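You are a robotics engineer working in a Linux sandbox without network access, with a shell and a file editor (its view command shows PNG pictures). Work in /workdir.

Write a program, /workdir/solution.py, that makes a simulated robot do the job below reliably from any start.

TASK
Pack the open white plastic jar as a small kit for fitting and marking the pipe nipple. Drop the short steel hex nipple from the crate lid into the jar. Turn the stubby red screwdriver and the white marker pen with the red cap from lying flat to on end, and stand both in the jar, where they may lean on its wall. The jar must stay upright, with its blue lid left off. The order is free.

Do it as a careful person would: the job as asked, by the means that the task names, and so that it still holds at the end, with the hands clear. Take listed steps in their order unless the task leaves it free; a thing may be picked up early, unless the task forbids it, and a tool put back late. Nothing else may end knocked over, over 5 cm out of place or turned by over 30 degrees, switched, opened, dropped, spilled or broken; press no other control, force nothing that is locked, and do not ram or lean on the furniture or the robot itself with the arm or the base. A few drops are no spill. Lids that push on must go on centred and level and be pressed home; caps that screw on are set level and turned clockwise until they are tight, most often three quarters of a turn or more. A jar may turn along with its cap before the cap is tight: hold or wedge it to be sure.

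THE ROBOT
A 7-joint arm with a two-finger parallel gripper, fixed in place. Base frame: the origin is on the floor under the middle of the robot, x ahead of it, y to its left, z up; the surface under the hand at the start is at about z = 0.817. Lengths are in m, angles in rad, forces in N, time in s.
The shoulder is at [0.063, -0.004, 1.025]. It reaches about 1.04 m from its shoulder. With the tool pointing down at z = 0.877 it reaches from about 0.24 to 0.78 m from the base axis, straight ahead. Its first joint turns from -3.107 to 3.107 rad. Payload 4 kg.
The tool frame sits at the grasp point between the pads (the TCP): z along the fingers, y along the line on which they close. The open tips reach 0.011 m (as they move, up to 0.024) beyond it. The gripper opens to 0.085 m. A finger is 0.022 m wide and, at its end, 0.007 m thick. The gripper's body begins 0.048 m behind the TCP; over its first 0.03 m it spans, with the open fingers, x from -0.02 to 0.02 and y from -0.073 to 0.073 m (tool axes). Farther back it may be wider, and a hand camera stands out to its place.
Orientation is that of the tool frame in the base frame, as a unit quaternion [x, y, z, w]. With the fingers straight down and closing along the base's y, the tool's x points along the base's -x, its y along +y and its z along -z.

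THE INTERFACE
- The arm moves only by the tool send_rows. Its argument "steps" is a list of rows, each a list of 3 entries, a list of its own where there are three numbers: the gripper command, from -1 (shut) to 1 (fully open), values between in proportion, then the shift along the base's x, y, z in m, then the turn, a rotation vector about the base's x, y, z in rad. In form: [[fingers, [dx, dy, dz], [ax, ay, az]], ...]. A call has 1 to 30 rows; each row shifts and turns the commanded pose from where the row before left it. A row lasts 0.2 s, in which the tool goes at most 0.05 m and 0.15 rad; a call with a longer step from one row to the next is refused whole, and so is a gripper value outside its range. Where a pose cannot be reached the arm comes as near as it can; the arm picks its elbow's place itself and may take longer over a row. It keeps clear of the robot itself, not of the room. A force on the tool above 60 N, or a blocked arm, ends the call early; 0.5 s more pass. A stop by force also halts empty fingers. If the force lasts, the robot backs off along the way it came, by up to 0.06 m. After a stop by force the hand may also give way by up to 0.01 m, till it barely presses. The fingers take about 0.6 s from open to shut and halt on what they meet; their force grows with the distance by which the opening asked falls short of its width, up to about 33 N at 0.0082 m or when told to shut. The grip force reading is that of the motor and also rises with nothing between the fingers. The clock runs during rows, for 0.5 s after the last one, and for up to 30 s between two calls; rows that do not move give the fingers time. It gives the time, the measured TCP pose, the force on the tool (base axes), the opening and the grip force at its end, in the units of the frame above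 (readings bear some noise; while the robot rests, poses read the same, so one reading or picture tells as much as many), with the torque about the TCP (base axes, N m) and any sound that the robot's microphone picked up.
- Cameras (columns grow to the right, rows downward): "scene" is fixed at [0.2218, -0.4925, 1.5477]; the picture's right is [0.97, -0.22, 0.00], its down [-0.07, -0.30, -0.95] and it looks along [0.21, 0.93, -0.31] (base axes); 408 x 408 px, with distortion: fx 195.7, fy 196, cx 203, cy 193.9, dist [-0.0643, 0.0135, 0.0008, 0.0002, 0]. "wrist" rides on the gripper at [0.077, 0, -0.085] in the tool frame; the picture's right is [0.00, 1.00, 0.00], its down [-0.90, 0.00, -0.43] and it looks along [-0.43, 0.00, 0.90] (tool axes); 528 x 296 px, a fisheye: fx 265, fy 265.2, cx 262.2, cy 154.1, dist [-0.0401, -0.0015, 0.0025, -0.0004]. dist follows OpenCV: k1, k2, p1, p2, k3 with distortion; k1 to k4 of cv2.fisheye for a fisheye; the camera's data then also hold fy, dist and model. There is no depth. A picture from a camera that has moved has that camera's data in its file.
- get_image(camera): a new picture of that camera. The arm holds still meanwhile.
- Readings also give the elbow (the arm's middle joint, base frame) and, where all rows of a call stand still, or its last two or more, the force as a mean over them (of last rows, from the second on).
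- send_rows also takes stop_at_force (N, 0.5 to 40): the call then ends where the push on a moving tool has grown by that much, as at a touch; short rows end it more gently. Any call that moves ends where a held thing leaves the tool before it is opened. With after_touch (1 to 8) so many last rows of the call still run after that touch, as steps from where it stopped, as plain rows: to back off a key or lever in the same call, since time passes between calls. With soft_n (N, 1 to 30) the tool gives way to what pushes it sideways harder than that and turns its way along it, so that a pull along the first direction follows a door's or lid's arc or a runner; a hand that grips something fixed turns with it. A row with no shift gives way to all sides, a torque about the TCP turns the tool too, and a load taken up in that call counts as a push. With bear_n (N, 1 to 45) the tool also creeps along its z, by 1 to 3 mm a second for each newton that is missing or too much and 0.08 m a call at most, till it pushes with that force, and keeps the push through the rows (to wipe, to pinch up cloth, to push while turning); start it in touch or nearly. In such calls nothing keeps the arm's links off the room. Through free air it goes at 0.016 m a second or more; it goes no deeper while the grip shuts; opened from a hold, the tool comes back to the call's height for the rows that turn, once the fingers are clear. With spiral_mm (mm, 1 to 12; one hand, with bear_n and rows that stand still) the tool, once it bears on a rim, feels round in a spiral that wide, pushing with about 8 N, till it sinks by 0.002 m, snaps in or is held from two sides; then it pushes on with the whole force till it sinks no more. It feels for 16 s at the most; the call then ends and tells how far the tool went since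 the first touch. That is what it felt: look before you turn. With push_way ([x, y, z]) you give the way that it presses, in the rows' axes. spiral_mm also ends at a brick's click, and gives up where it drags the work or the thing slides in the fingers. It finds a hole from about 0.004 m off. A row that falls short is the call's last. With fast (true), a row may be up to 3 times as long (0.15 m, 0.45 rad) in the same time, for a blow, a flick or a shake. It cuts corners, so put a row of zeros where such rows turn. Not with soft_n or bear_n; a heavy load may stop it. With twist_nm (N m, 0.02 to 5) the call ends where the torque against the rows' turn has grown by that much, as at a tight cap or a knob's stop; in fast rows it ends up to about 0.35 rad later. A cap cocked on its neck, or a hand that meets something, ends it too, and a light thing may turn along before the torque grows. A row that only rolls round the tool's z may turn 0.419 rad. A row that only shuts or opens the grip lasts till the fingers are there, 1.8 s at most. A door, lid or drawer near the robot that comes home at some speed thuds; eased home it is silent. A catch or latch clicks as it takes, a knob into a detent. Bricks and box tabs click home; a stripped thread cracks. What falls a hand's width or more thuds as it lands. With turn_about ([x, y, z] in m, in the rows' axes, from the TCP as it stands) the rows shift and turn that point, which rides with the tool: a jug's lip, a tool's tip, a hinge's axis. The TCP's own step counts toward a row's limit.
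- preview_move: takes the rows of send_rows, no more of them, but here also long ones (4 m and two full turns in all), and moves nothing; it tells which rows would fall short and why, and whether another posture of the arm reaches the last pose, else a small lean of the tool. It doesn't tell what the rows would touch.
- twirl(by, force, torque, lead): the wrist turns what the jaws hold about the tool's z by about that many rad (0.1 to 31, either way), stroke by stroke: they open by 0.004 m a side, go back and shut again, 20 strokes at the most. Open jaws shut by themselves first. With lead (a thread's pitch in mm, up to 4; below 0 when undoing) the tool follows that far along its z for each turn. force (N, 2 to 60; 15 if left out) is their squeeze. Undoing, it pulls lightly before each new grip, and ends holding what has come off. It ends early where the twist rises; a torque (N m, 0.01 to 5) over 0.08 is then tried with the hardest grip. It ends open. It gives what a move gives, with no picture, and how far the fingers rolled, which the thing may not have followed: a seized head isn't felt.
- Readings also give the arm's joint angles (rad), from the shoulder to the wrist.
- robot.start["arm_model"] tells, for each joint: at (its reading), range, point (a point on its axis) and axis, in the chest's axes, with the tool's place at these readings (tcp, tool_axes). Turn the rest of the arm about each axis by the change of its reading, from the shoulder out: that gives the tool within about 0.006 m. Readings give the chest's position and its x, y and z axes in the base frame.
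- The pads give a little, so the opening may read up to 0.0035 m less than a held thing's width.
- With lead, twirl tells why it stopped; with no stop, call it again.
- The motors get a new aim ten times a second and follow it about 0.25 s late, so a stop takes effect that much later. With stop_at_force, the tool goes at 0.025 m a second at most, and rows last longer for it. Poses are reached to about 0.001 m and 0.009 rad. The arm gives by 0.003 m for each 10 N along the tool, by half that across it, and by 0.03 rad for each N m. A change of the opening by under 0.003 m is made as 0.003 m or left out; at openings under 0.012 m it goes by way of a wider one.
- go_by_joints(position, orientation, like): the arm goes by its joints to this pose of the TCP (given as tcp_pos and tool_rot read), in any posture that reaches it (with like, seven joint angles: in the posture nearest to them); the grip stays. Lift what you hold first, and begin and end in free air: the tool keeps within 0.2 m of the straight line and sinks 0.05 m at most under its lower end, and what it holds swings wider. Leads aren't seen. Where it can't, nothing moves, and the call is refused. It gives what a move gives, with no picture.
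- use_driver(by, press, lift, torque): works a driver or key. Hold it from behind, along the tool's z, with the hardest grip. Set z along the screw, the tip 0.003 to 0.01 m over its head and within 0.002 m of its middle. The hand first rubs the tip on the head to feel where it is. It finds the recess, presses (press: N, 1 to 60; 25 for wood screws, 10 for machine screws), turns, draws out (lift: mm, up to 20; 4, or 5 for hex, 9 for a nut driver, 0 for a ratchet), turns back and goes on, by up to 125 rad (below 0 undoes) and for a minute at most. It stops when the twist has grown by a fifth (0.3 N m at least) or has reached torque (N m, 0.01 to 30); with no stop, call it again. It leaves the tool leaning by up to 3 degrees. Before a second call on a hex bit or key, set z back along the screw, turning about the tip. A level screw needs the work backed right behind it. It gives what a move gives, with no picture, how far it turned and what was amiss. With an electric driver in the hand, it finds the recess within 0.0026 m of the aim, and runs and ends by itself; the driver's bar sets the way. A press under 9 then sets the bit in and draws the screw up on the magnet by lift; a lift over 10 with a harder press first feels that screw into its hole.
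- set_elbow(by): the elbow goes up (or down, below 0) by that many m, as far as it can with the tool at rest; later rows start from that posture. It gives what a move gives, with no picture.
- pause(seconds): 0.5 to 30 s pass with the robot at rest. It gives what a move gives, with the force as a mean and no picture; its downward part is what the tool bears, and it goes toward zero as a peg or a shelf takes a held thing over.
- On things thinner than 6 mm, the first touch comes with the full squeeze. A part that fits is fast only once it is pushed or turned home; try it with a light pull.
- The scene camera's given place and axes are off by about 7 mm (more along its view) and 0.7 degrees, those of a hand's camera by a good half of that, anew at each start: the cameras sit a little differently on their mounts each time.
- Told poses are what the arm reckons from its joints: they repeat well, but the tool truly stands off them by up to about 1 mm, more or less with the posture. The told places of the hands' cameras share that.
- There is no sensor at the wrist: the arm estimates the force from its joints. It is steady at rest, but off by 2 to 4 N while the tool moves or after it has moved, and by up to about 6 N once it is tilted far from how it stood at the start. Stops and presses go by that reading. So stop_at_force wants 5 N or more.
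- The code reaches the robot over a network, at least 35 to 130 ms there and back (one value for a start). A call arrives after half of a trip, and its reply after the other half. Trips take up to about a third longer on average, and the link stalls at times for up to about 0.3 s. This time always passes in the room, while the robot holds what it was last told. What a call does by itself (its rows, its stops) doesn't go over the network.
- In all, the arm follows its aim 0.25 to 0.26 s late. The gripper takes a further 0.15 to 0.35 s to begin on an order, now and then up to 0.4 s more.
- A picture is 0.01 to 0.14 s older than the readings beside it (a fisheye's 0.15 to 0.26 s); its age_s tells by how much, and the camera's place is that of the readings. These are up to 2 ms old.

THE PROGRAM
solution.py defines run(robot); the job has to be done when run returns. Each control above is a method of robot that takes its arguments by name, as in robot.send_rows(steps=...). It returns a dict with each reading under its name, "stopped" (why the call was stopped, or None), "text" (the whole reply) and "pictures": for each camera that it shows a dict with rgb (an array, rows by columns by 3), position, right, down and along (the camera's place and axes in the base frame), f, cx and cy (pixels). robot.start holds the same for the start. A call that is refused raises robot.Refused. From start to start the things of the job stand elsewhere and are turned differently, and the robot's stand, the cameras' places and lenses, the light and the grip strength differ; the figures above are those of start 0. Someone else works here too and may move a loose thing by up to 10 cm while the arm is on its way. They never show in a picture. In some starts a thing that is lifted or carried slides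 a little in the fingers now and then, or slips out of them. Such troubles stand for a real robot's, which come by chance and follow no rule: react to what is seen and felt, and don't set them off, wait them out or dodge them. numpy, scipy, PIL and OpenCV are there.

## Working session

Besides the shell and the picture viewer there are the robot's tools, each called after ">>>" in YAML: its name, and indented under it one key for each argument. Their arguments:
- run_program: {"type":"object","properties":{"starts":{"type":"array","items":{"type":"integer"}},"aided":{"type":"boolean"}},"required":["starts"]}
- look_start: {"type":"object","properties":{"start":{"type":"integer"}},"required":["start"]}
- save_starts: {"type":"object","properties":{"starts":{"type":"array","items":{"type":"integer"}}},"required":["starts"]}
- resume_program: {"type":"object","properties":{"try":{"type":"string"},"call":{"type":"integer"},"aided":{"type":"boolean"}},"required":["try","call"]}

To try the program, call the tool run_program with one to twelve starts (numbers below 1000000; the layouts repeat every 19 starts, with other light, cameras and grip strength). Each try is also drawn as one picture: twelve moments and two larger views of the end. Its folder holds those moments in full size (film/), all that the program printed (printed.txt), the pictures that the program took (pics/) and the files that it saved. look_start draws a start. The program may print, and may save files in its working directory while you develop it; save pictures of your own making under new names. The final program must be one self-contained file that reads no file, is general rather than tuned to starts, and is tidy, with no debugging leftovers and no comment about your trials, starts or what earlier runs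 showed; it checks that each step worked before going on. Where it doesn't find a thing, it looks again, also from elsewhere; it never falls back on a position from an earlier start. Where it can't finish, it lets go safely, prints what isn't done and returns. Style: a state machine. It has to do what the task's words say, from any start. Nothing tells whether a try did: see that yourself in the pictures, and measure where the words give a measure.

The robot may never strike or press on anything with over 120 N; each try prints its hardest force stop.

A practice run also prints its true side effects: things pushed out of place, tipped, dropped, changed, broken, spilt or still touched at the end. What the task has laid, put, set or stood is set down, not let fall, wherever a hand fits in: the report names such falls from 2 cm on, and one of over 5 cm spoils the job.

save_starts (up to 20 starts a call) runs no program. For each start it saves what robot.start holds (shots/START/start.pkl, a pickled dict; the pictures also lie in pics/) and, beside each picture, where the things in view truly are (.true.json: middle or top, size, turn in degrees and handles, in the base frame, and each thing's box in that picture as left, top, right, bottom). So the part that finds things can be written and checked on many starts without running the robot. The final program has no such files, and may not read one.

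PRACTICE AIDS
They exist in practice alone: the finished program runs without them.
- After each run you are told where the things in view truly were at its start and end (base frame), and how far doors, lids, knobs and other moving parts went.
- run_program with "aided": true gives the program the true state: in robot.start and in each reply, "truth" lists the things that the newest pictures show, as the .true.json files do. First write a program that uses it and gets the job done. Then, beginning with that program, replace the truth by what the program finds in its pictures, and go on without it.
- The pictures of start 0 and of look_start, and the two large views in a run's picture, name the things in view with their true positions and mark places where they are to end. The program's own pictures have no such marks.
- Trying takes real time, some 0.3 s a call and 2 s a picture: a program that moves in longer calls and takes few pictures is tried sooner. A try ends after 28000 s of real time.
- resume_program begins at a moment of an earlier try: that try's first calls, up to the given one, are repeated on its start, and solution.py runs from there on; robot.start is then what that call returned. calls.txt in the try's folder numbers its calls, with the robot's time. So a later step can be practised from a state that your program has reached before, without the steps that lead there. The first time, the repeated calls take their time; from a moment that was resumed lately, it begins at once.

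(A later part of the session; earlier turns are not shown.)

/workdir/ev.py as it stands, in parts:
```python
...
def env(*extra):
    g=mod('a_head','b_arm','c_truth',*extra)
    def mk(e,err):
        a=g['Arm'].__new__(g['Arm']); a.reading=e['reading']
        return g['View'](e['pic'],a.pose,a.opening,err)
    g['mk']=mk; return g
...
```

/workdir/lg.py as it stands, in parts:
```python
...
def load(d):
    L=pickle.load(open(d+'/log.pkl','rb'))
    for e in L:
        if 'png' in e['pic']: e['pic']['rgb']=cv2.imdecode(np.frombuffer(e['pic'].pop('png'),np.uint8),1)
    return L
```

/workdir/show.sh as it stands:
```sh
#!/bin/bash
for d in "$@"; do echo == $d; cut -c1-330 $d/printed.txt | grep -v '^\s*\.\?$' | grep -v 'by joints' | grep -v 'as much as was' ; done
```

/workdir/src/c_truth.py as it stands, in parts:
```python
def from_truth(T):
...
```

```bash
cd /workdir && ./show.sh runs/019_start28 runs/019_start27 runs/019_start29 runs/019_start44
```

```text
== runs/019_start28
[1 8s cpu0.0] begin 
[5 12s cpu0.4] survey 
[15 30s cpu0.6] calibrate 
[26 46s cpu3.2] locate nip c=[0.7353, 0.2324, 0.8105] hd=0 pitch=0 jar [0.3521 0.3202] {nip err [3.3, 0.4, 0.5] 2}
[26 46s cpu0.0] plan [0.0, 180.0, -15.0, 0.034] lay None
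[35 57s cpu0.3] pick w 0.0240 load nip c=[-0.0007, 0.0, 0.0179] hd=0 pitch=15 at nip c=[0.7353, 0.2324, 0.8105] hd=0 pitch=0 {nip err [3.3, 0.4, 0.5] 2}
INJECT drop nipple [0.6857 0.2493 0.9549]
[38 62s cpu0.0] carry w 0.0000 load nip c=[-0.0007, 0.0, 0.0179] hd=0 pitch=15
The nipple slipped out of the fingers.
[38 62s cpu0.0] lost 
[46 72s cpu0.9] inspect jar [0.3519 0.3204] 
    call 133 send_rows |  | SHORT [-0.0341, 0.3536, 1.0079] 0.0848 [0.4, 1.2, -1.6] [0.916, -0.108, -0.815, 2.157, -0.187, 0.632, 0.204]
    call 135 send_rows |  | SHORT [-0.0332, 0.3538, 1.0109] 0.0848 [0.1, 1.1, -1.9] [0.916, -0.113, -0.805, 2.149, -0.197, 0.646, 0.218]
    call 137 send_rows |  | SHORT [-0.0344, 0.3533, 1.012] 0.0848 [0.0, 1.0, -1.8] [0.918, -0.117, -0.805, 2.147, -0.199, 0.651, 0.216]
    call 144 send_rows |  | SHORT [-0.0365, 0.3523, 1.0087] 0.0848 [0.5, 0.4, -0.7] [0.97, -0.108, -0.768, 2.157, -0.188, 0.635, 0.222]
    call 146 send_rows |  | SHORT [-0.0362, 0.3525, 1.0108] 0.0848 [0.1, 0.3, -0.9] [0.972, -0.11, -0.754, 2.15, -0.206, 0.648, 0.241]
    call 148 send_rows |  | SHORT [-0.0378, 0.3529, 1.011] 0.0848 [0.1, 0.3, -0.7] [0.97, -0.11, -0.77, 2.152, -0.188, 0.642, 0.218]
[149 272s cpu29.1] locate 
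[158 282s cpu0.9] inspect jar [0.3518 0.3204] 
    call 239 send_rows |  | SHORT [-0.033, 0.3533, 1.0083] 0.0848 [1.4, 0.9, -1.1] [0.918, -0.11, -0.803, 2.157, -0.199, 0.635, 0.225]
    call 241 send_rows |  | SHORT [-0.0329, 0.3533, 1.0108] 0.0848 [1.2, 0.9, -0.8] [0.92, -0.115, -0.796, 2.152, -0.208, 0.646, 0.234]
    call 243 send_rows |  | SHORT [-0.0351, 0.3533, 1.0108] 0.0848 [0.4, 1.0, -0.1] [0.923, -0.113, -0.799, 2.15, -0.208, 0.646, 0.237]
    call 250 send_rows |  | SHORT [-0.0349, 0.3535, 1.0089] 0.0848 [0.1, 0.6, -0.3] [1.002, -0.105, -0.735, 2.159, -0.178, 0.63, 0.202]
    call 252 send_rows |  | SHORT [-0.0345, 0.3536, 1.0109] 0.0848 [0.3, 0.8, -0.8] [1.002, -0.108, -0.731, 2.154, -0.185, 0.639, 0.209]
    call 254 send_rows |  | SHORT [-0.0345, 0.3536, 1.0109] 0.0848 [0.3, 0.7, -0.6] [1.002, -0.108, -0.731, 2.154, -0.185, 0.639, 0.209]
[255 476s cpu29.8] locate 
[264 486s cpu1.0] inspect jar [0.3517 0.3203] 
[273 496s cpu1.6] locate scr c=[0.5141, 0.2712, 0.8305] hd=-55 pitch=6 jar [0.3517 0.3203] {scr err [1.1, 0.2, -0.3] 1}
[273 496s cpu0.1] plan [0.028, 0.0, -52.0, 0.056] lay None
[282 510s cpu0.4] pick w 0.0356 load scr c=[0.0146, 0.0, 0.0366] hd=180 pitch=-58 at scr c=[0.5144, 0.2711, 0.8305] hd=-55 pitch=6 {scr err [1.4, 0.1, -0.3] 1}
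INJECT drop screwdriver [0.5036 0.3177 0.9783]
[285 516s cpu0.0] carry w 0.0000 load scr c=[0.0146, 0.0, 0.0366] hd=180 pitch=-58
The screwdriver slipped out of the fingers.
[285 516s cpu0.0] lost 
[295 531s cpu1.7] inspect jar [0.3518 0.3203] 
[304 541s cpu1.5] locate scr c=[0.6258, 0.3112, 0.8135] hd=165 pitch=6 jar [0.3518 0.3203] {scr err [1.3, -0.7, 1.5] 1}
[304 541s cpu0.1] plan [0.028, 0.0, -52.0, 0.056] lay None
[313 554s cpu0.4] pick w 0.0364 load scr c=[0.014, -0.0, 0.0364] hd=180 pitch=-59 at scr c=[0.6259, 0.311, 0.8135] hd=165 pitch=6 {scr err [1.4, -0.9, 1.5] 2}
[317 560s cpu1.0] carry w 0.0364 load scr c=[0.0178, 0.0009, 0.0367] hd=-178 pitch=-58
[323 572s cpu0.1] stand scr c=[0.3477, 0.3222, 0.87] hd=148 pitch=85 off [-0.0038  0.0021] tilt 27 yaw 160 entry 27 -0
[333 586s cpu1.9] inspect jar [0.3515 0.3228] scr c=[0.3413, 0.3271, 0.869] hd=156 pitch=77 {scr err [3.5, -0.0, 1.8] 3}
[342 596s cpu1.1] locate mar c=[0.4557, 0.4198, 0.826] hd=-179 pitch=0 jar [0.3515 0.3228] {mar err [0.2, -0.1, 0.1] 1}
[342 596s cpu0.1] plan [0.0, 0.0, 0.0, 0.037] lay mar c=[0.4557, 0.4198, 0.826] hd=137 pitch=0
[351 609s cpu0.4] pick w 0.0172 load mar c=[-0.0005, -0.0, 0.0163] hd=-180 pitch=-0 at mar c=[0.455, 0.4192, 0.826] hd=-180 pitch=0 {mar err [-0.5, -0.7, 0.1] 1}
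[352 611s cpu0.0] turn 
[356 617s cpu0.0] set_down 
[365 628s cpu0.8] locate mar c=[0.4534, 0.4188, 0.826] hd=137 pitch=0 jar [0.3515 0.3228] {mar err [0.5, 0.1, 0.1] 1}
[365 628s cpu0.1] plan [-0.04, 180.0, -40.0, 0.038] lay None
[374 641s cpu0.2] pick w 0.0172 load mar c=[0.0303, -0.0, 0.0492] hd=0 pitch=40 at mar c=[0.4532, 0.419, 0.826] hd=137 pitch=0 {mar err [0.2, 0.3, 0.1] 1}
INJECT drop marker [0.4354 0.4325 0.9891]
[377 647s cpu0.0] carry w 0.0000 load mar c=[0.0303, -0.0, 0.0492] hd=0 pitch=40
The marker slipped out of the fingers.
[377 647s cpu0.0] lost 
[387 661s cpu2.5] inspect jar [0.3515 0.3229] scr c=[0.3413, 0.3271, 0.8695] hd=156 pitch=77 {scr err [3.6, -0.0, 2.3] 3}
[396 672s cpu0.8] locate mar c=[0.4292, 0.4662, 0.826] hd=161 pitch=0 jar [0.3515 0.3229] {mar err [0.4, 0.5, -0.1] 1}
[396 672s cpu0.1] plan [0.04, 0.0, -40.0, 0.038] lay None
[405 684s cpu0.3] pick w 0.0172 load mar c=[0.0303, -0.0, 0.0491] hd=180 pitch=-40 at mar c=[0.4298, 0.4656, 0.826] hd=161 pitch=0 {mar err [1.1, -0.1, -0.1] 1}
[409 691s cpu1.0] carry w 0.0172 load mar c=[0.0281, -0.0003, 0.0496] hd=179 pitch=-41
[415 703s cpu0.1] stand mar c=[0.367, 0.3217, 0.8881] hd=-119 pitch=89 off [ 0.0155 -0.0014] tilt 49 yaw 120 entry 49 -0
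[425 719s cpu5.4] inspect jar [0.3515 0.3231] scr c=[0.3412, 0.3274, 0.8701] hd=156 pitch=77 | mar c=[0.3682, 0.3214, 0.8906] hd=-57 pitch=89 {scr err [3.5, 0.3, 3.0] 3} {mar err [0.2, 0.6, 3.1] 2}
[426 725s cpu0.0] finish 
Not packed: nipple.
== runs/019_start27
[1 8s cpu0.0] begin 
[5 11s cpu0.4] survey 
[17 33s cpu0.9] calibrate 
[30 53s cpu3.3] locate nip c=[0.6857, 0.2342, 0.8105] hd=0 pitch=0 jar [0.2748 0.2818] {nip err [3.7, 2.2, 0.5] 2}
[30 53s cpu0.0] plan [0.0, 0.0, 0.0, 0.034] lay None
[39 69s cpu0.3] pick w 0.0240 load nip c=[0.0002, -0.0, 0.015] hd=-180 pitch=-0 at nip c=[0.6857, 0.2342, 0.8105] hd=0 pitch=0 {nip err [3.7, 2.2, 0.5] 2}
INJECT drop nipple [0.5886 0.2623 0.9515]
[42 74s cpu0.1] carry w 0.0000 load nip c=[0.0002, -0.0, 0.015] hd=-180 pitch=-0
The nipple slipped out of the fingers.
[42 74s cpu0.0] lost 
[50 87s cpu0.9] inspect jar [0.2747 0.2817] 
[65 105s cpu3.9] locate nip c=[0.5934, 0.2857, 0.8105] hd=-15 pitch=0 jar [0.2747 0.2817] {nip err [3.4, 1.7, 0.5] 1}
[65 105s cpu0.0] plan [0.0, 0.0, 0.0, 0.034] lay None
[74 121s cpu0.4] pick w 0.0240 load nip c=[0.0004, 0.0, 0.015] hd=180 pitch=-0 at nip c=[0.5934, 0.2857, 0.8105] hd=-15 pitch=0 {nip err [3.4, 1.7, 0.5] 1}
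[78 127s cpu0.3] carry w 0.0240 load nip c=[0.0004, 0.0, 0.015] hd=180 pitch=-0
[83 133s cpu0.1] drop nip c=[0.2687, 0.2826, 0.8782] hd=-8 pitch=0 off [-0.006   0.0008] tilt 0 yaw 352 entry 0 0
[93 149s cpu1.0] inspect jar [0.2722 0.2779] nip c=[0.2622, 0.2649, 0.8315] hd=142 pitch=0 {nip err [-0.8, 2.9, 0.5] 3}
[102 159s cpu0.9] locate scr c=[0.3139, 0.0734, 0.8305] hd=126 pitch=6 jar [0.2727 0.2778] {scr err [0.9, 1.4, -0.3] 0}
[102 159s cpu0.2] plan [0.02, 0.0, 0.0, 0.053] lay scr c=[0.3268, 0.0546, 0.8305] hd=86 pitch=6
[111 172s cpu0.4] pick w 0.0356 load scr c=[0.0194, 0.0, 0.0116] hd=180 pitch=-6 at scr c=[0.3141, 0.0735, 0.8305] hd=125 pitch=6 {scr err [1.1, 1.5, -0.3] 1}
[112 175s cpu0.0] turn 
[116 181s cpu0.0] set_down 
[125 193s cpu1.1] locate scr c=[0.3268, 0.0547, 0.8305] hd=83 pitch=6 jar [0.2729 0.278 ] {scr err [0.8, 1.7, -0.3] 1}
[125 193s cpu0.0] plan [0.028, 0.0, -52.0, 0.056] lay None
[134 208s cpu0.4] pick w 0.0356 load scr c=[0.0138, 0.0, 0.0368] hd=180 pitch=-59 at scr c=[0.3269, 0.0539, 0.8305] hd=84 pitch=6 {scr err [0.9, 0.9, -0.3] 0}
INJECT drop screwdriver [0.322  0.0969 0.9538]
[137 212s cpu0.0] carry w 0.0000 load scr c=[0.0138, 0.0, 0.0368] hd=180 pitch=-59
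The screwdriver slipped out of the fingers.
[137 212s cpu0.0] lost 
[146 226s cpu1.9] inspect jar [0.2721 0.2777] nip c=[0.2631, 0.2637, 0.8315] hd=142 pitch=0 {nip err [0.1, 1.7, 0.5] 3}
[155 238s cpu1.1] locate scr c=[0.2924, 0.0115, 0.8305] hd=24 pitch=6 jar [0.2727 0.2777] {scr err [-0.6, 4.4, -1.9] 5}
[155 238s cpu0.1] plan [0.02, 0.0, 0.0, 0.053] lay scr c=[0.342, -0.0004, 0.8305] hd=94 pitch=6
[164 253s cpu0.4] pick w 0.0361 load scr c=[0.02, 0.0, 0.0112] hd=180 pitch=-6 at scr c=[0.2933, 0.0116, 0.8305] hd=24 pitch=6 {scr err [0.2, 4.6, -1.9] 5}
[165 257s cpu0.0] turn 
[169 262s cpu0.0] set_down 
[178 274s cpu1.1] locate scr c=[0.3426, -0.0017, 0.8305] hd=95 pitch=6 jar [0.2731 0.2783] {scr err [-1.4, 1.2, -1.9] 5}
[178 274s cpu0.1] plan [0.028, 0.0, -52.0, 0.056] lay None
[187 289s cpu0.3] pick w 0.0361 load scr c=[0.015, -0.0, 0.0362] hd=-180 pitch=-58 at scr c=[0.3421, -0.0029, 0.8305] hd=95 pitch=6 {scr err [-1.9, 0.0, -1.9] 5}
[191 296s cpu1.4] carry w 0.0361 load scr c=[0.017, -0.0006, 0.0343] hd=179 pitch=-60
[199 310s cpu0.1] stand scr c=[0.2685, 0.2808, 0.8697] hd=144 pitch=85 off [-0.004   0.0032] tilt 24 yaw 140 entry 24 -2
[207 322s cpu2.6] inspect jar [0.2702 0.2799] nip c=[0.2622, 0.2649, 0.8315] hd=150 pitch=0 | scr c=[0.2609, 0.2859, 0.8694] hd=149 pitch=77 {nip err [1.2, 0.9, 0.5] 3} {scr err [-0.2, -0.3, 1.0] 5}
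[216 333s cpu1.0] locate mar c=[0.4055, 0.4212, 0.826] hd=-180 pitch=0 jar [0.2702 0.2799] {mar err [0.0, 1.3, 0.1] 1}
[216 333s cpu0.1] plan [0.04, 0.0, -40.0, 0.038] lay None
[225 345s cpu0.4] pick w 0.0196 load mar c=[0.0306, 0.0, 0.0491] hd=-180 pitch=-40 at mar c=[0.4059, 0.421, 0.826] hd=-179 pitch=0 {mar err [0.4, 1.1, 0.1] 1}
INJECT drop marker [0.4051 0.4504 1.0052]
[228 351s cpu0.0] carry w 0.0000 load mar c=[0.0306, 0.0, 0.0491] hd=-180 pitch=-40
The marker slipped out of the fingers.
[228 351s cpu0.0] lost 
[236 360s cpu3.7] inspect jar [0.2702 0.28  ] nip c=[0.2622, 0.265, 0.8315] hd=150 pitch=0 | scr c=[0.2607, 0.286, 0.8693] hd=149 pitch=77 {nip err [1.2, 1.0, 0.5] 3} {scr err [-0.4, -0.2, 1.0] 5}
[245 373s cpu0.9] locate mar c=[0.4245, 0.4548, 0.826] hd=-159 pitch=0 jar [0.2702 0.28  ] {mar err [0.6, 1.8, 0.1] 1}
[245 373s cpu0.1] plan [0.04, 0.0, -40.0, 0.038] lay None
[254 386s cpu0.4] pick w 0.0180 load mar c=[0.0299, 0.0, 0.0499] hd=-179 pitch=-40 at mar c=[0.425, 0.4547, 0.826] hd=-159 pitch=0 {mar err [1.1, 1.7, 0.1] 1}
[258 393s cpu1.4] carry w 0.0180 load mar c=[0.0281, 0.0001, 0.0511] hd=-179 pitch=-40
[264 405s cpu0.1] stand mar c=[0.289, 0.2806, 0.8871] hd=31 pitch=89 off [0.0185 0.0003] tilt 50 yaw 130 entry 50 -0
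[272 417s cpu4.9] inspect jar [0.2703 0.2801] nip c=[0.2623, 0.2651, 0.8315] hd=150 pitch=0 | scr c=[0.2608, 0.2861, 0.8699] hd=150 pitch=77 | mar c=[0.2893, 0.2799, 0.8897] hd=7 pitch=89 {nip err [1.3, 1.1, 0.5] 3} {scr err [-0.3, -0.1, 1.5] 5} {mar err [-0.6, 1.9, 2.2] 2}
[273 423s cpu0.0] finish 
All three things are in the jar.
== runs/019_start29
[1 8s cpu0.0] begin 
[5 14s cpu0.5] survey 
[15 32s cpu0.9] calibrate 
[26 50s cpu4.4] locate nip c=[0.7351, 0.2332, 0.8105] hd=0 pitch=0 jar [0.3183 0.3271] {nip err [3.1, 2.2, 0.5] 2}
[26 50s cpu0.0] plan [0.0, 180.0, -15.0, 0.034] lay None
[35 61s cpu0.3] pick w 0.0239 load nip c=[-0.0001, -0.0, 0.0174] hd=0 pitch=15 at nip c=[0.7351, 0.2332, 0.8105] hd=0 pitch=0 {nip err [3.1, 2.2, 0.5] 2}
INJECT drop nipple [0.7071 0.2123 0.9539]
[38 66s cpu0.0] carry w 0.0000 load nip c=[-0.0001, -0.0, 0.0174] hd=0 pitch=15
The nipple slipped out of the fingers.
[38 66s cpu0.0] lost 
[46 78s cpu0.7] inspect jar [0.3184 0.3276] 
[55 90s cpu2.8] locate nip c=[0.7078, 0.2148, 0.8105] hd=30 pitch=0 jar [0.3184 0.3276] {nip err [2.8, 2.8, -0.5] 1}
[55 90s cpu0.0] plan [0.0, 180.0, 0.0, 0.034] lay None
[64 102s cpu0.4] pick w 0.0235 load nip c=[0.0001, -0.0, 0.0154] hd=-0 pitch=-0 at nip c=[0.7078, 0.2148, 0.8105] hd=30 pitch=0 {nip err [2.8, 2.8, -0.5] 1}
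[68 108s cpu0.3] carry w 0.0235 load nip c=[0.0001, -0.0, 0.0154] hd=-0 pitch=-0
[73 115s cpu0.1] drop nip c=[0.3198, 0.3333, 0.8774] hd=74 pitch=0 off [0.0013 0.006 ] tilt 0 yaw 254 entry 0 0
[83 126s cpu0.9] inspect jar [0.3254 0.3282] nip c=[0.3504, 0.3302, 0.8315] hd=90 pitch=0 {nip err [2.4, 3.2, 0.5] 9}
[92 136s cpu1.6] locate scr c=[0.4714, 0.2808, 0.8305] hd=95 pitch=6 jar [0.3254 0.3282] {scr err [1.4, 0.8, -0.3] 1}
[92 136s cpu0.1] plan [0.02, 0.0, 0.0, 0.053] lay scr c=[0.4576, 0.3167, 0.8305] hd=-54 pitch=6
[101 151s cpu0.4] pick w 0.0353 load scr c=[0.0201, -0.0, 0.0126] hd=-180 pitch=-7 at scr c=[0.4712, 0.2811, 0.8305] hd=95 pitch=6 {scr err [1.2, 1.1, -0.3] 1}
[103 159s cpu0.1] turn 
[107 165s cpu0.0] set_down 
[118 181s cpu1.5] locate scr c=[0.4575, 0.3196, 0.8305] hd=-55 pitch=6 jar [0.3254 0.3282] {scr err [1.5, 0.6, -0.3] 1}
[118 181s cpu0.1] plan [0.028, 0.0, -52.0, 0.056] lay None
[127 194s cpu0.2] pick w 0.0357 load scr c=[0.0151, -0.0, 0.0363] hd=180 pitch=-58 at scr c=[0.4577, 0.3195, 0.8305] hd=-55 pitch=6 {scr err [1.7, 0.5, -0.3] 1}
INJECT drop screwdriver [0.4459 0.2928 0.9751]
[130 199s cpu0.0] carry w 0.0000 load scr c=[0.0151, -0.0, 0.0363] hd=180 pitch=-58
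The screwdriver slipped out of the fingers.
[130 199s cpu0.0] lost 
[140 212s cpu2.3] inspect jar [0.3255 0.3282] nip c=[0.3525, 0.3252, 0.8315] hd=82 pitch=0 {nip err [4.5, -1.8, 0.5] 1}
[149 223s cpu1.1] locate scr c=[0.4155, 0.3276, 0.8305] hd=-48 pitch=6 jar [0.3255 0.3282] {scr err [0.5, 0.6, -0.5] 2}
[149 223s cpu0.1] plan [0.028, 0.0, -52.0, 0.056] lay None
[158 237s cpu0.3] pick w 0.0359 load scr c=[0.0149, -0.0, 0.0369] hd=180 pitch=-58 at scr c=[0.4154, 0.3282, 0.8305] hd=-48 pitch=6 {scr err [0.4, 1.2, -0.5] 2}
[162 243s cpu1.1] carry w 0.0359 load scr c=[0.0148, 0.0003, 0.0357] hd=179 pitch=-58
[168 254s cpu0.1] stand scr c=[0.3288, 0.3245, 0.8694] hd=-36 pitch=85 off [ 0.0034 -0.0034] tilt 27 yaw 320 entry 27 0
[176 265s cpu2.7] inspect jar [0.327  0.3287] nip c=[0.354, 0.3257, 0.8315] hd=82 pitch=0 | scr c=[0.3363, 0.3207, 0.8696] hd=-37 pitch=76 {nip err [5.0, -2.3, 0.5] 0} {scr err [1.9, 0.9, 1.3] 2}
[185 276s cpu0.9] locate mar c=[0.4561, 0.4206, 0.826] hd=-180 pitch=0 jar [0.327  0.3287] {mar err [0.6, 0.7, 0.1] 1}
[185 276s cpu0.1] plan [0.0, 0.0, 0.0, 0.037] lay mar c=[0.4561, 0.4206, 0.826] hd=157 pitch=0
[194 288s cpu0.4] pick w 0.0172 load mar c=[-0.0008, -0.0, 0.0166] hd=180 pitch=0 at mar c=[0.4555, 0.4204, 0.826] hd=-180 pitch=0 {mar err [0.0, 0.5, 0.1] 1}
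[195 290s cpu0.0] turn 
[199 295s cpu0.0] set_down 
[208 306s cpu0.8] locate mar c=[0.4556, 0.4216, 0.826] hd=157 pitch=0 jar [0.327  0.3287] {mar err [0.7, 0.6, 0.1] 1}
[208 306s cpu0.1] plan [0.04, 0.0, -40.0, 0.038] lay None
[217 318s cpu0.4] pick w 0.0199 load mar c=[0.0302, 0.0, 0.0497] hd=180 pitch=-40 at mar c=[0.456, 0.4212, 0.826] hd=158 pitch=0 {mar err [1.2, 0.1, 0.1] 1}
INJECT drop marker [0.4025 0.4133 0.991 ]
[220 324s cpu0.0] carry w 0.0000 load mar c=[0.0302, 0.0, 0.0497] hd=180 pitch=-40
The marker slipped out of the fingers.
[220 324s cpu0.0] lost 
[228 334s cpu4.7] inspect jar [0.3269 0.3287] nip c=[0.3539, 0.3257, 0.8315] hd=82 pitch=0 | scr c=[0.3364, 0.3206, 0.8693] hd=-38 pitch=77 {nip err [4.9, -2.3, 0.5] 0} {scr err [2.0, 0.8, 1.1] 2}
[237 347s cpu0.8] locate mar c=[0.4349, 0.4097, 0.826] hd=139 pitch=0 jar [0.3269 0.3287] {mar err [2.1, 1.1, -0.1] 1}
[237 347s cpu0.1] plan [-0.04, 180.0, -40.0, 0.038] lay None
[246 360s cpu0.3] pick w 0.0172 load mar c=[0.0303, 0.0, 0.0497] hd=0 pitch=40 at mar c=[0.434, 0.4097, 0.826] hd=139 pitch=0 {mar err [1.2, 1.2, -0.1] 1}
[250 367s cpu1.3] carry w 0.0172 load mar c=[0.0287, 0.0005, 0.0504] hd=0 pitch=41
[256 379s cpu0.1] stand mar c=[0.3138, 0.3373, 0.8878] hd=81 pitch=-90 off [-0.013   0.0086] tilt 49 yaw 340 entry 49 -0
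[264 391s cpu5.1] inspect jar [0.3268 0.3287] nip c=[0.3538, 0.3257, 0.8315] hd=82 pitch=0 | scr c=[0.3365, 0.3205, 0.8689] hd=-38 pitch=77 | mar c=[0.3136, 0.3378, 0.8897] hd=-18 pitch=-89 {nip err [4.8, -2.3, 0.5] 1} {scr err [2.1, 0.7, 0.6] 2} {mar err [2.7, 0.8, 1.2] 2}
[265 397s cpu0.0] finish 
All three things are in the jar.
== runs/019_start44
[1 4s cpu0.0] begin 
[3 6s cpu0.4] survey 
[5 9s cpu0.5] survey 
[9 15s cpu0.5] survey 
[19 33s cpu1.0] calibrate 
[22 44s cpu0.5] survey 
[26 55s cpu0.7] survey 
    call 29 send_rows |  | SHORT [-0.0009, 0.3094, 1.0881] 0.0853 [1.4, 0.3, -0.6] [0.548, -0.466, -0.679, 2.037, -0.553, 1.131, 0.684]
    call 30 send_rows |  | SHORT [-0.0006, 0.3094, 1.088] 0.0853 [1.4, 0.1, -0.6] [0.548, -0.464, -0.679, 2.039, -0.553, 1.131, 0.684]
    call 32 send_rows |  | SHORT [-0.0028, 0.3086, 1.0878] 0.0853 [0.8, 0.0, -1.3] [0.56, -0.463, -0.665, 2.046, -0.564, 1.129, 0.698]
[36 82s cpu0.8] survey 
    call 37 send_rows |  | SHORT [-0.1926, 0.1905, 1.0873] 0.0853 [0.5, -0.9, -1.9] [0.766, -0.716, -0.721, 2.04, -0.836, 1.466, 1.098]
[42 99s cpu0.9] survey 
[45 108s cpu0.9] survey 
[49 116s cpu0.6] survey 
[51 120s cpu0.9] survey 
[53 127s cpu0.6] survey 
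[56 136s cpu0.9] survey 
[56 136s cpu0.0] survey 
[58 140s cpu0.7] survey 
[60 146s cpu0.8] survey 
[62 149s cpu0.8] survey 
[66 156s cpu0.7] survey 
[78 178s cpu1.1] calibrate 
[89 196s cpu2.5] locate nip c=[0.1824, -0.6336, 0.8105] hd=90 pitch=0 jar [ 0.1985 -0.2836] {nip err [0.4, -1.6, 0.5] 2}
[89 196s cpu0.0] plan [0.0, 0.0, 0.0, 0.034] lay None
[98 208s cpu0.3] pick w 0.0241 load nip c=[0.0001, -0.0, 0.016] hd=180 pitch=0 at nip c=[0.1824, -0.6336, 0.8105] hd=90 pitch=0 {nip err [0.4, -1.6, 0.5] 2}
INJECT drop nipple [ 0.2206 -0.4495  0.9531]
[101 213s cpu0.0] carry w 0.0000 load nip c=[0.0001, -0.0, 0.016] hd=180 pitch=0
The nipple slipped out of the fingers.
[101 213s cpu0.0] lost 
[109 224s cpu0.7] inspect jar [ 0.1987 -0.2837] 
[118 235s cpu2.7] locate nip c=[0.2204, -0.4461, 0.8275] hd=-69 pitch=0 jar [ 0.1987 -0.2837] {nip err [0.4, 1.9, 0.5] 1}
[118 235s cpu0.0] plan [0.0, 180.0, 0.0, 0.034] lay None
[127 246s cpu0.4] pick w 0.0235 load nip c=[-0.0003, -0.0, 0.0159] hd=0 pitch=0 at nip c=[0.2204, -0.4461, 0.8275] hd=-69 pitch=0 {nip err [0.4, 1.9, 0.5] 1}
[131 252s cpu0.2] carry w 0.0235 load nip c=[-0.0003, -0.0, 0.0159] hd=0 pitch=0
[136 259s cpu0.1] drop nip c=[0.2025, -0.2881, 0.877] hd=-48 pitch=-0 off [ 0.004  -0.0046] tilt 0 yaw 132 entry 0 0
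[146 272s cpu0.9] inspect jar [ 0.1961 -0.2883] nip c=[0.1801, -0.3053, 0.8315] hd=142 pitch=0 {nip err [-0.9, 0.7, 0.5] 2}
[155 282s cpu1.2] locate scr c=[0.0893, -0.2412, 0.8305] hd=-124 pitch=6 jar [ 0.1959 -0.2883] {scr err [0.3, 0.8, -0.3] 2}
[155 282s cpu0.2] plan [0.02, 0.0, -15.0, 0.053] lay scr c=[0.0461, -0.29, 0.8305] hd=173 pitch=6
[164 298s cpu0.3] pick w 0.0354 load scr c=[0.0184, -0.0, 0.0198] hd=-180 pitch=-21 at scr c=[0.0887, -0.241, 0.8305] hd=-124 pitch=6 {scr err [-0.3, 1.0, -0.3] 2}
[165 301s cpu0.0] turn 
[169 307s cpu0.0] set_down 
[178 318s cpu1.1] locate scr c=[0.046, -0.2882, 0.8305] hd=173 pitch=6 jar [ 0.1961 -0.2884] {scr err [0.0, 0.8, -0.3] 0}
[178 318s cpu0.1] plan [0.028, 0.0, -52.0, 0.056] lay None
[187 334s cpu0.4] pick w 0.0357 load scr c=[0.0142, -0.0, 0.0358] hd=-180 pitch=-58 at scr c=[0.0461, -0.2879, 0.8305] hd=173 pitch=6 {scr err [0.1, 1.1, -0.3] 0}
INJECT drop screwdriver [ 0.0616 -0.2617  0.969 ]
[190 339s cpu0.0] carry w 0.0000 load scr c=[0.0142, -0.0, 0.0358] hd=-180 pitch=-58
The screwdriver slipped out of the fingers.
[190 339s cpu0.0] lost 
[206 361s cpu2.6] inspect jar [ 0.211  -0.2927] nip c=[0.19, -0.3057, 0.8315] hd=120 pitch=0 {nip err [-1.0, 1.3, 0.5] 13}
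[215 373s cpu1.1] locate scr c=[0.1139, -0.2625, 0.8305] hd=178 pitch=6 jar [ 0.211 -0.293] {scr err [-0.1, 0.5, -0.3] 1}
[215 373s cpu0.1] plan [0.028, 0.0, -47.0, 0.056] lay None
[224 388s cpu0.4] pick w 0.0360 load scr c=[0.017, -0.0, 0.0352] hd=-180 pitch=-53 at scr c=[0.1138, -0.262, 0.8305] hd=179 pitch=6 {scr err [-0.2, 1.0, -0.3] 0}
[228 395s cpu1.2] carry w 0.0360 load scr c=[0.0177, -0.0004, 0.0351] hd=-180 pitch=-53
[234 407s cpu0.1] stand scr c=[0.206, -0.2948, 0.8691] hd=-153 pitch=85 off [-0.0043 -0.0022] tilt 32 yaw 210 entry 32 0
[242 419s cpu2.5] inspect jar [ 0.21   -0.2916] nip c=[0.189, -0.3046, 0.8315] hd=120 pitch=0 | scr c=[0.1995, -0.2973, 0.8691] hd=-152 pitch=76 {nip err [-1.0, 0.4, 0.5] 13} {scr err [-0.7, 1.6, 0.8] 1}
[253 434s cpu1.1] locate mar c=[0.3697, -0.3536, 0.826] hd=91 pitch=0 jar [ 0.21   -0.2916] {mar err [-0.2, 1.9, 0.1] 1}
[253 434s cpu0.1] plan [0.04, 0.0, -40.0, 0.038] lay None
[262 447s cpu0.4] pick w 0.0204 load mar c=[0.0311, -0.0, 0.0497] hd=180 pitch=-40 at mar c=[0.3694, -0.3544, 0.826] hd=91 pitch=0 {mar err [-0.5, 1.1, 0.1] 1}
INJECT drop marker [ 0.3426 -0.3051  1.0122]
[265 453s cpu0.0] carry w 0.0000 load mar c=[0.0311, -0.0, 0.0497] hd=180 pitch=-40
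The marker slipped out of the fingers.
[265 453s cpu0.0] lost 
[273 462s cpu4.1] inspect jar [ 0.2099 -0.2911] nip c=[0.1889, -0.3041, 0.8315] hd=120 pitch=0 | scr c=[0.1995, -0.297, 0.8692] hd=-151 pitch=76 {nip err [-1.1, 0.9, 0.5] 13} {scr err [-0.7, 1.9, 1.0] 1}
[282 475s cpu1.2] locate mar c=[0.3386, -0.291, 0.826] hd=111 pitch=0 jar [ 0.2099 -0.2911] {mar err [0.6, 1.9, 0.1] 1}
[282 475s cpu0.1] plan [-0.04, 180.0, -34.0, 0.038] lay None
[293 495s cpu0.2] pick w 0.0173 load mar c=[0.0333, -0.0, 0.0448] hd=0 pitch=34 at mar c=[0.3379, -0.2905, 0.826] hd=111 pitch=0 {mar err [-0.1, 2.4, 0.1] 1}
[297 503s cpu1.1] carry w 0.0173 load mar c=[0.0316, -0.0012, 0.0448] hd=-1 pitch=34
[303 515s cpu0.1] stand mar c=[0.2233, -0.2845, 0.8877] hd=130 pitch=-89 off [0.0134 0.0065] tilt 56 yaw 220 entry 56 -0
[311 527s cpu4.6] inspect jar [ 0.2102 -0.2913] nip c=[0.1892, -0.3043, 0.8315] hd=120 pitch=0 | scr c=[0.1997, -0.2971, 0.8693] hd=-152 pitch=76 | mar c=[0.223, -0.2836, 0.8905] hd=-125 pitch=-90 {nip err [-0.8, 0.7, 0.5] 13} {scr err [-0.4, 1.8, 1.1] 0} {mar err [-0.8, 0.4, 2.0] 2}
[312 533s cpu0.0] finish 
All three things are in the jar.
```

```bash
cd /workdir && cat > tmp/v1.py <<'E'
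from nip import *
import sys
g=env('c1_view','c2_rod','c3_nipple','c_eyes','d_plan'); globals().update({k:v for k,v in g.items() if k[0]!='_'})
d=sys.argv[1]
L=load(d)
for i,e in enumerate(L):
    T=from_truth(e['truth'])
    print(i,e['call'],e['state'],e['shape'],np.round(e['pic']['position'],3),{(k if isinstance(k,str) else k.name[:3]):np.round(t if isinstance(k,str) else t.centre,3).tolist() for k,t in T.items()})
E
cat nip.py src/c_truth.py; python3 tmp/v1.py runs/019_start26 | cut -c1-220 | head -70
```

```text
import sys; sys.path.insert(0,'/workdir')
from ev import *
import os
def cal(g,d):
    f=d+'/cal.pkl'
    if os.path.exists(f):
        c=g['Camera'](); c.__dict__,dj=pickle.load(open(f,'rb')); return load(d),c,dj
    L,err,dj=calib(g,d); pickle.dump((err.__dict__,dj),open(f,'wb')); return L,err,dj
def nipple_views(g,pat=('runs/015*','runs/016*')):
    for d in sorted(sum((glob.glob(p) for p in pat),[])):
        L,err,dj=cal(g,d); seen={}
        for i,e in enumerate(L):
            if e['state'] in('locate','scan','pick') and e['shape']=='nipple':
                T=g['from_truth'](e['truth']).get(g['NIPPLE'])
                if T is None: continue
                key=tuple(T.centre.round(2)); seen[key]=seen.get(key,0)+1
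                if seen[key]>7: continue
                yield d,i,e,g['mk'](e,err),T._replace(centre=T.centre+dj*(1,1,0))

def from_truth(T):
    T={t['name']:t for t in T}; out={}
    if 'white parts jar' in T: out['jar']=np.array([*T['white parts jar']['centre'][:2],JAR_RIM])
    t=T.get('steel hex nipple')
    if t: out[NIPPLE]=Thing(NIPPLE,np.array(t['centre']),level(rad(t['yaw']+90)) if abs(t['tilt']-90)<45 else UP)
    t=T.get('stubby screwdriver')
    if t:
        ax=unit(np.array(t['handles'][0])-t['centre'])
        if abs(ax[2])<0.5: ax=-level(rad(t['yaw']))*np.hypot(*ax[:2])+ax[2]*UP
        u=unit(UP-ax*ax[2]); k=np.clip(np.cos(rad(t['tilt']))/max(u[2],0.1),-1,1)
        if k>0.93 and t['tilt']<80:
            ax=level(heading(ax))*np.cos(rad(t['tilt']))+np.sign(ax[2]+1e-9)*np.sin(rad(t['tilt']))*UP; u=unit(UP-ax*ax[2]); k=1
        out[SCREWDRIVER]=Thing(SCREWDRIVER,np.array(t['centre'])-0.0022*k*u,unit(ax+k*0.114*u))
    t=T.get('marker pen'); c=T.get('marker cap')
    if t:
        ax=unit(np.array(c['centre'])-t['centre']) if c else level(rad(t['yaw']-90))
        out[MARKER]=Thing(MARKER,np.array(t['centre'])+0.0055*ax,ax)
    return out
0 3 survey None [0.352 0.193 1.197] {'jar': [0.291, 0.243, 0.905], 'nip': [0.682, 0.231, 0.81], 'scr': [0.279, -0.113, 0.831], 'mar': [0.406, 0.42, 0.826]}
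1 5 survey None [0.291 0.252 1.147] {'jar': [0.291, 0.243, 0.905], 'nip': [0.682, 0.231, 0.81], 'scr': [0.279, -0.113, 0.831], 'mar': [0.406, 0.42, 0.826]}
2 7 calibrate None [0.229 0.157 1.095] {'jar': [0.291, 0.243, 0.905], 'nip': [0.682, 0.231, 0.81], 'scr': [0.279, -0.113, 0.831], 'mar': [0.406, 0.42, 0.826]}
3 11 calibrate None [0.301 0.344 1.085] {'jar': [0.291, 0.243, 0.905], 'nip': [0.682, 0.231, 0.81], 'scr': [0.279, -0.113, 0.831], 'mar': [0.406, 0.42, 0.826]}
4 15 calibrate None [0.326 0.288 1.074] {'jar': [0.291, 0.243, 0.905], 'nip': [0.682, 0.231, 0.81], 'scr': [0.279, -0.113, 0.831], 'mar': [0.406, 0.42, 0.826]}
5 17 calibrate None [0.202 0.179 1.096] {'jar': [0.291, 0.243, 0.905], 'nip': [0.682, 0.231, 0.81], 'scr': [0.279, -0.113, 0.831], 'mar': [0.406, 0.42, 0.826]}
6 19 calibrate None [0.25  0.372 1.09 ] {'jar': [0.291, 0.243, 0.905], 'nip': [0.682, 0.231, 0.81], 'scr': [0.279, -0.113, 0.831], 'mar': [0.406, 0.42, 0.826]}
7 22 locate nipple [0.512 0.481 1.117] {'jar': [0.291, 0.243, 0.905], 'nip': [0.682, 0.231, 0.81], 'scr': [0.279, -0.113, 0.831], 'mar': [0.406, 0.42, 0.826]}
8 26 locate nipple [0.672 0.246 1.118] {'jar': [0.291, 0.243, 0.905], 'nip': [0.682, 0.231, 0.81], 'scr': [0.279, -0.113, 0.831], 'mar': [0.406, 0.42, 0.826]}
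9 28 locate nipple [0.682 0.282 1.097] {'jar': [0.291, 0.243, 0.905], 'nip': [0.682, 0.231, 0.81], 'scr': [0.279, -0.113, 0.831], 'mar': [0.406, 0.42, 0.826]}
10 30 locate nipple [0.641 0.222 1.097] {'jar': [0.291, 0.243, 0.905], 'nip': [0.682, 0.231, 0.81], 'scr': [0.279, -0.113, 0.831], 'mar': [0.406, 0.42, 0.826]}
11 32 locate nipple [0.712 0.203 1.097] {'jar': [0.291, 0.243, 0.905], 'nip': [0.682, 0.231, 0.81], 'scr': [0.279, -0.113, 0.831], 'mar': [0.406, 0.42, 0.826]}
12 35 pick nipple [0.607 0.237 1.035] {'jar': [0.291, 0.243, 0.905], 'nip': [0.682, 0.231, 0.81], 'scr': [0.279, -0.113, 0.831], 'mar': [0.406, 0.42, 0.826]}
13 37 pick nipple [0.606 0.237 0.956] {'jar': [0.291, 0.243, 0.905], 'nip': [0.682, 0.231, 0.81], 'scr': [0.279, -0.113, 0.831], 'mar': [0.406, 0.42, 0.826]}
14 48 inspect nipple [0.27  0.287 1.118] {'jar': [0.291, 0.243, 0.905], 'nip': [0.465, 0.165, 0.827], 'scr': [0.279, -0.113, 0.831], 'mar': [0.406, 0.42, 0.826]}
15 50 inspect nipple [0.259 0.215 1.117] {'jar': [0.291, 0.243, 0.905], 'nip': [0.465, 0.165, 0.827], 'scr': [0.279, -0.113, 0.831], 'mar': [0.406, 0.42, 0.826]}
16 52 inspect nipple [0.332 0.229 1.118] {'jar': [0.291, 0.243, 0.905], 'nip': [0.465, 0.165, 0.827], 'scr': [0.279, -0.113, 0.831], 'mar': [0.406, 0.42, 0.826]}
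17 55 locate nipple [0.427 0.268 1.117] {'jar': [0.291, 0.243, 0.905], 'nip': [0.465, 0.165, 0.827], 'scr': [0.279, -0.113, 0.831], 'mar': [0.406, 0.42, 0.826]}
18 57 locate nipple [0.461 0.215 1.098] {'jar': [0.291, 0.243, 0.905], 'nip': [0.465, 0.165, 0.827], 'scr': [0.279, -0.113, 0.831], 'mar': [0.406, 0.42, 0.826]}
19 59 locate nipple [0.423 0.152 1.096] {'jar': [0.291, 0.243, 0.905], 'nip': [0.465, 0.165, 0.827], 'scr': [0.279, -0.113, 0.831], 'mar': [0.406, 0.42, 0.826]}
20 61 locate nipple [0.495 0.136 1.097] {'jar': [0.291, 0.243, 0.905], 'nip': [0.465, 0.165, 0.827], 'scr': [0.279, -0.113, 0.831], 'mar': [0.406, 0.42, 0.826]}
21 64 pick nipple [0.536 0.197 1.034] {'jar': [0.291, 0.243, 0.905], 'nip': [0.465, 0.165, 0.827], 'scr': [0.279, -0.113, 0.831], 'mar': [0.406, 0.42, 0.826]}
22 66 pick nipple [0.536 0.196 0.974] {'jar': [0.291, 0.243, 0.905], 'nip': [0.465, 0.165, 0.827], 'scr': [0.279, -0.113, 0.831], 'mar': [0.406, 0.42, 0.826]}
23 72 carry nipple [0.268 0.323 1.077] {'jar': [0.291, 0.243, 0.905], 'nip': [0.214, 0.267, 0.976], 'scr': [0.279, -0.113, 0.831], 'mar': [0.406, 0.42, 0.826]}
24 74 carry nipple [0.36  0.291 1.038] {'jar': [0.291, 0.243, 0.905], 'nip': [0.296, 0.249, 0.937], 'scr': [0.279, -0.113, 0.831], 'mar': [0.406, 0.42, 0.826]}
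25 77 drop nipple [0.361 0.29  0.978] {'jar': [0.291, 0.243, 0.905], 'nip': [0.296, 0.248, 0.877], 'scr': [0.279, -0.113, 0.831], 'mar': [0.406, 0.42, 0.826]}
26 83 inspect nipple [0.27  0.287 1.117] {'jar': [0.291, 0.243, 0.905], 'nip': [0.297, 0.249, 0.831], 'scr': [0.279, -0.113, 0.831], 'mar': [0.406, 0.42, 0.826]}
27 85 inspect nipple [0.259 0.215 1.116] {'jar': [0.291, 0.243, 0.905], 'nip': [0.297, 0.249, 0.831], 'scr': [0.279, -0.113, 0.831], 'mar': [0.406, 0.42, 0.826]}
28 87 inspect nipple [0.332 0.228 1.117] {'jar': [0.291, 0.243, 0.905], 'nip': [0.297, 0.249, 0.831], 'scr': [0.279, -0.113, 0.831], 'mar': [0.406, 0.42, 0.826]}
29 90 locate screwdriver [0.332 0.293 1.117] {'jar': [0.291, 0.243, 0.905], 'nip': [0.297, 0.249, 0.831], 'scr': [0.279, -0.113, 0.831], 'mar': [0.406, 0.42, 0.826]}
30 92 locate screwdriver [0.443 0.117 1.117] {'jar': [0.291, 0.243, 0.905], 'nip': [0.297, 0.249, 0.831], 'scr': [0.279, -0.113, 0.831], 'mar': [0.406, 0.42, 0.826]}
31 94 locate screwdriver [0.151 0.391 1.118] {'jar': [0.291, 0.243, 0.905], 'nip': [0.297, 0.249, 0.831], 'scr': [0.279, -0.113, 0.831], 'mar': [0.406, 0.42, 0.826]}
32 98 locate screwdriver [ 0.449 -0.09   1.117] {'jar': [0.291, 0.243, 0.905], 'nip': [0.297, 0.249, 0.831], 'scr': [0.279, -0.113, 0.831], 'mar': [0.406, 0.42, 0.826]}
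33 111 locate screwdriver [ 0.351 -0.272  1.118] {'jar': [0.291, 0.243, 0.905], 'nip': [0.297, 0.249, 0.831], 'scr': [0.279, -0.113, 0.831], 'mar': [0.406, 0.42, 0.826]}
34 123 locate screwdriver [0.512 0.483 1.116] {'jar': [0.291, 0.243, 0.905], 'nip': [0.297, 0.249, 0.831], 'scr': [0.279, -0.113, 0.831], 'mar': [0.406, 0.42, 0.826]}
35 125 locate screwdriver [0.672 0.246 1.118] {'jar': [0.291, 0.243, 0.905], 'nip': [0.297, 0.249, 0.831], 'scr': [0.279, -0.113, 0.831], 'mar': [0.406, 0.42, 0.826]}
36 127 locate screwdriver [0.266 0.628 1.118] {'jar': [0.291, 0.243, 0.905], 'nip': [0.297, 0.249, 0.831], 'scr': [0.279, -0.113, 0.831], 'mar': [0.406, 0.42, 0.826]}
37 130 locate screwdriver [ 0.719 -0.035  1.117] {'jar': [0.291, 0.243, 0.905], 'nip': [0.297, 0.249, 0.831], 'scr': [0.279, -0.113, 0.831], 'mar': [0.406, 0.42, 0.826]}
38 133 locate screwdriver [-0.019  0.657  1.117] {'jar': [0.291, 0.243, 0.905], 'nip': [0.297, 0.249, 0.831], 'scr': [0.279, -0.113, 0.831], 'mar': [0.406, 0.42, 0.826]}
39 136 locate screwdriver [ 0.641 -0.31   1.118] {'jar': [0.291, 0.243, 0.905], 'nip': [0.297, 0.249, 0.831], 'scr': [0.279, -0.113, 0.831], 'mar': [0.406, 0.42, 0.826]}
40 139 locate screwdriver [-0.288  0.563  1.118] {'jar': [0.291, 0.243, 0.905], 'nip': [0.297, 0.249, 0.831], 'scr': [0.279, -0.113, 0.831], 'mar': [0.406, 0.42, 0.826]}
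41 144 inspect screwdriver [0.27  0.287 1.118] {'jar': [0.291, 0.243, 0.905], 'nip': [0.297, 0.249, 0.831], 'scr': [0.279, -0.113, 0.831], 'mar': [0.406, 0.42, 0.826]}
42 146 inspect screwdriver [0.259 0.214 1.117] {'jar': [0.291, 0.243, 0.905], 'nip': [0.297, 0.249, 0.831], 'scr': [0.279, -0.113, 0.831], 'mar': [0.406, 0.42, 0.826]}
43 148 inspect screwdriver [0.333 0.23  1.116] {'jar': [0.291, 0.243, 0.905], 'nip': [0.297, 0.249, 0.831], 'scr': [0.279, -0.113, 0.831], 'mar': [0.406, 0.42, 0.826]}
44 151 locate screwdriver [0.333 0.293 1.117] {'jar': [0.291, 0.243, 0.905], 'nip': [0.297, 0.249, 0.831], 'scr': [0.279, -0.113, 0.831], 'mar': [0.406, 0.42, 0.826]}
45 153 locate screwdriver [0.442 0.116 1.117] {'jar': [0.291, 0.243, 0.905], 'nip': [0.297, 0.249, 0.831], 'scr': [0.279, -0.113, 0.831], 'mar': [0.406, 0.42, 0.826]}
46 155 locate screwdriver [0.151 0.391 1.117] {'jar': [0.291, 0.243, 0.905], 'nip': [0.297, 0.249, 0.831], 'scr': [0.279, -0.113, 0.831], 'mar': [0.406, 0.42, 0.826]}
47 159 locate screwdriver [ 0.449 -0.09   1.117] {'jar': [0.291, 0.243, 0.905], 'nip': [0.297, 0.249, 0.831], 'scr': [0.279, -0.113, 0.831], 'mar': [0.406, 0.42, 0.826]}
48 171 locate screwdriver [ 0.351 -0.272  1.115] {'jar': [0.291, 0.243, 0.905], 'nip': [0.297, 0.249, 0.831], 'scr': [0.279, -0.113, 0.831], 'mar': [0.406, 0.42, 0.826]}
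49 181 locate screwdriver [0.511 0.482 1.116] {'jar': [0.291, 0.243, 0.905], 'nip': [0.297, 0.249, 0.831], 'scr': [0.279, -0.113, 0.831], 'mar': [0.406, 0.42, 0.826]}
50 183 locate screwdriver [0.673 0.247 1.117] {'jar': [0.291, 0.243, 0.905], 'nip': [0.297, 0.249, 0.831], 'scr': [0.279, -0.113, 0.831], 'mar': [0.406, 0.42, 0.826]}
51 185 locate screwdriver [0.266 0.628 1.117] {'jar': [0.291, 0.243, 0.905], 'nip': [0.297, 0.249, 0.831], 'scr': [0.279, -0.113, 0.831], 'mar': [0.406, 0.42, 0.826]}
52 188 locate screwdriver [ 0.719 -0.035  1.117] {'jar': [0.291, 0.243, 0.905], 'nip': [0.297, 0.249, 0.831], 'scr': [0.279, -0.113, 0.831], 'mar': [0.406, 0.42, 0.826]}
53 191 locate screwdriver [-0.018  0.658  1.117] {'jar': [0.291, 0.243, 0.905], 'nip': [0.297, 0.249, 0.831], 'scr': [0.279, -0.113, 0.831], 'mar': [0.406, 0.42, 0.826]}
54 194 locate screwdriver [ 0.641 -0.312  1.117] {'jar': [0.291, 0.243, 0.905], 'nip': [0.297, 0.249, 0.831], 'scr': [0.279, -0.113, 0.831], 'mar': [0.406, 0.42, 0.826]}
55 197 locate screwdriver [-0.288  0.562  1.117] {'jar': [0.291, 0.243, 0.905], 'nip': [0.297, 0.249, 0.831], 'scr': [0.279, -0.113, 0.831], 'mar': [0.406, 0.42, 0.826]}
56 202 inspect screwdriver [0.27  0.287 1.116] {'jar': [0.291, 0.243, 0.905], 'nip': [0.297, 0.249, 0.831], 'scr': [0.279, -0.113, 0.831], 'mar': [0.406, 0.42, 0.826]}
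57 204 inspect screwdriver [0.26  0.214 1.117] {'jar': [0.291, 0.243, 0.905], 'nip': [0.297, 0.249, 0.831], 'scr': [0.279, -0.113, 0.831], 'mar': [0.406, 0.42, 0.826]}
58 206 inspect screwdriver [0.331 0.228 1.118] {'jar': [0.291, 0.243, 0.905], 'nip': [0.297, 0.249, 0.831], 'scr': [0.279, -0.113, 0.831], 'mar': [0.406, 0.42, 0.826]}
59 209 locate screwdriver [0.334 0.293 1.116] {'jar': [0.291, 0.243, 0.905], 'nip': [0.297, 0.249, 0.831], 'scr': [0.279, -0.113, 0.831], 'mar': [0.406, 0.42, 0.826]}
60 211 locate screwdriver [0.443 0.117 1.118] {'jar': [0.291, 0.243, 0.905], 'nip': [0.297, 0.249, 0.831], 'scr': [0.279, -0.113, 0.831], 'mar': [0.406, 0.42, 0.826]}
61 213 locate screwdriver [0.151 0.391 1.117] {'jar': [0.291, 0.243, 0.905], 'nip': [0.297, 0.249, 0.831], 'scr': [0.279, -0.113, 0.831], 'mar': [0.406, 0.42, 0.826]}
62 217 locate screwdriver [ 0.449 -0.09   1.117] {'jar': [0.291, 0.243, 0.905], 'nip': [0.297, 0.249, 0.831], 'scr': [0.279, -0.113, 0.831], 'mar': [0.406, 0.42, 0.826]}
63 221 locate screwdriver [ 0.311 -0.078  1.097] {'jar': [0.291, 0.243, 0.905], 'nip': [0.297, 0.249, 0.831], 'scr': [0.279, -0.113, 0.831], 'mar': [0.406, 0.42, 0.826]}
64 223 locate screwdriver [ 0.24  -0.089  1.097] {'jar': [0.291, 0.243, 0.905], 'nip': [0.297, 0.249, 0.831], 'scr': [0.279, -0.113, 0.831], 'mar': [0.406, 0.42, 0.826]}
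65 225 locate screwdriver [ 0.273 -0.154  1.097] {'jar': [0.291, 0.243, 0.905], 'nip': [0.297, 0.249, 0.831], 'scr': [0.279, -0.113, 0.831], 'mar': [0.406, 0.42, 0.826]}
66 228 pick screwdriver [ 0.21  -0.105  1.054] {'jar': [0.291, 0.243, 0.905], 'nip': [0.297, 0.249, 0.831], 'scr': [0.279, -0.113, 0.831], 'mar': [0.406, 0.42, 0.826]}
67 230 pick screwdriver [ 0.21  -0.106  0.991] {'jar': [0.291, 0.243, 0.905], 'nip': [0.297, 0.249, 0.831], 'scr': [0.279, -0.113, 0.831], 'mar': [0.406, 0.42, 0.826]}
68 243 locate marker [0.404 0.422 1.118] {'jar': [0.291, 0.243, 0.905], 'nip': [0.297, 0.249, 0.831], 'scr': [0.321, -0.121, 0.831], 'mar': [0.406, 0.42, 0.826]}
69 247 locate marker [0.381 0.463 1.097] {'jar': [0.291, 0.243, 0.905], 'nip': [0.297, 0.249, 0.831], 'scr': [0.321, -0.121, 0.831], 'mar': [0.406, 0.42, 0.826]}
```

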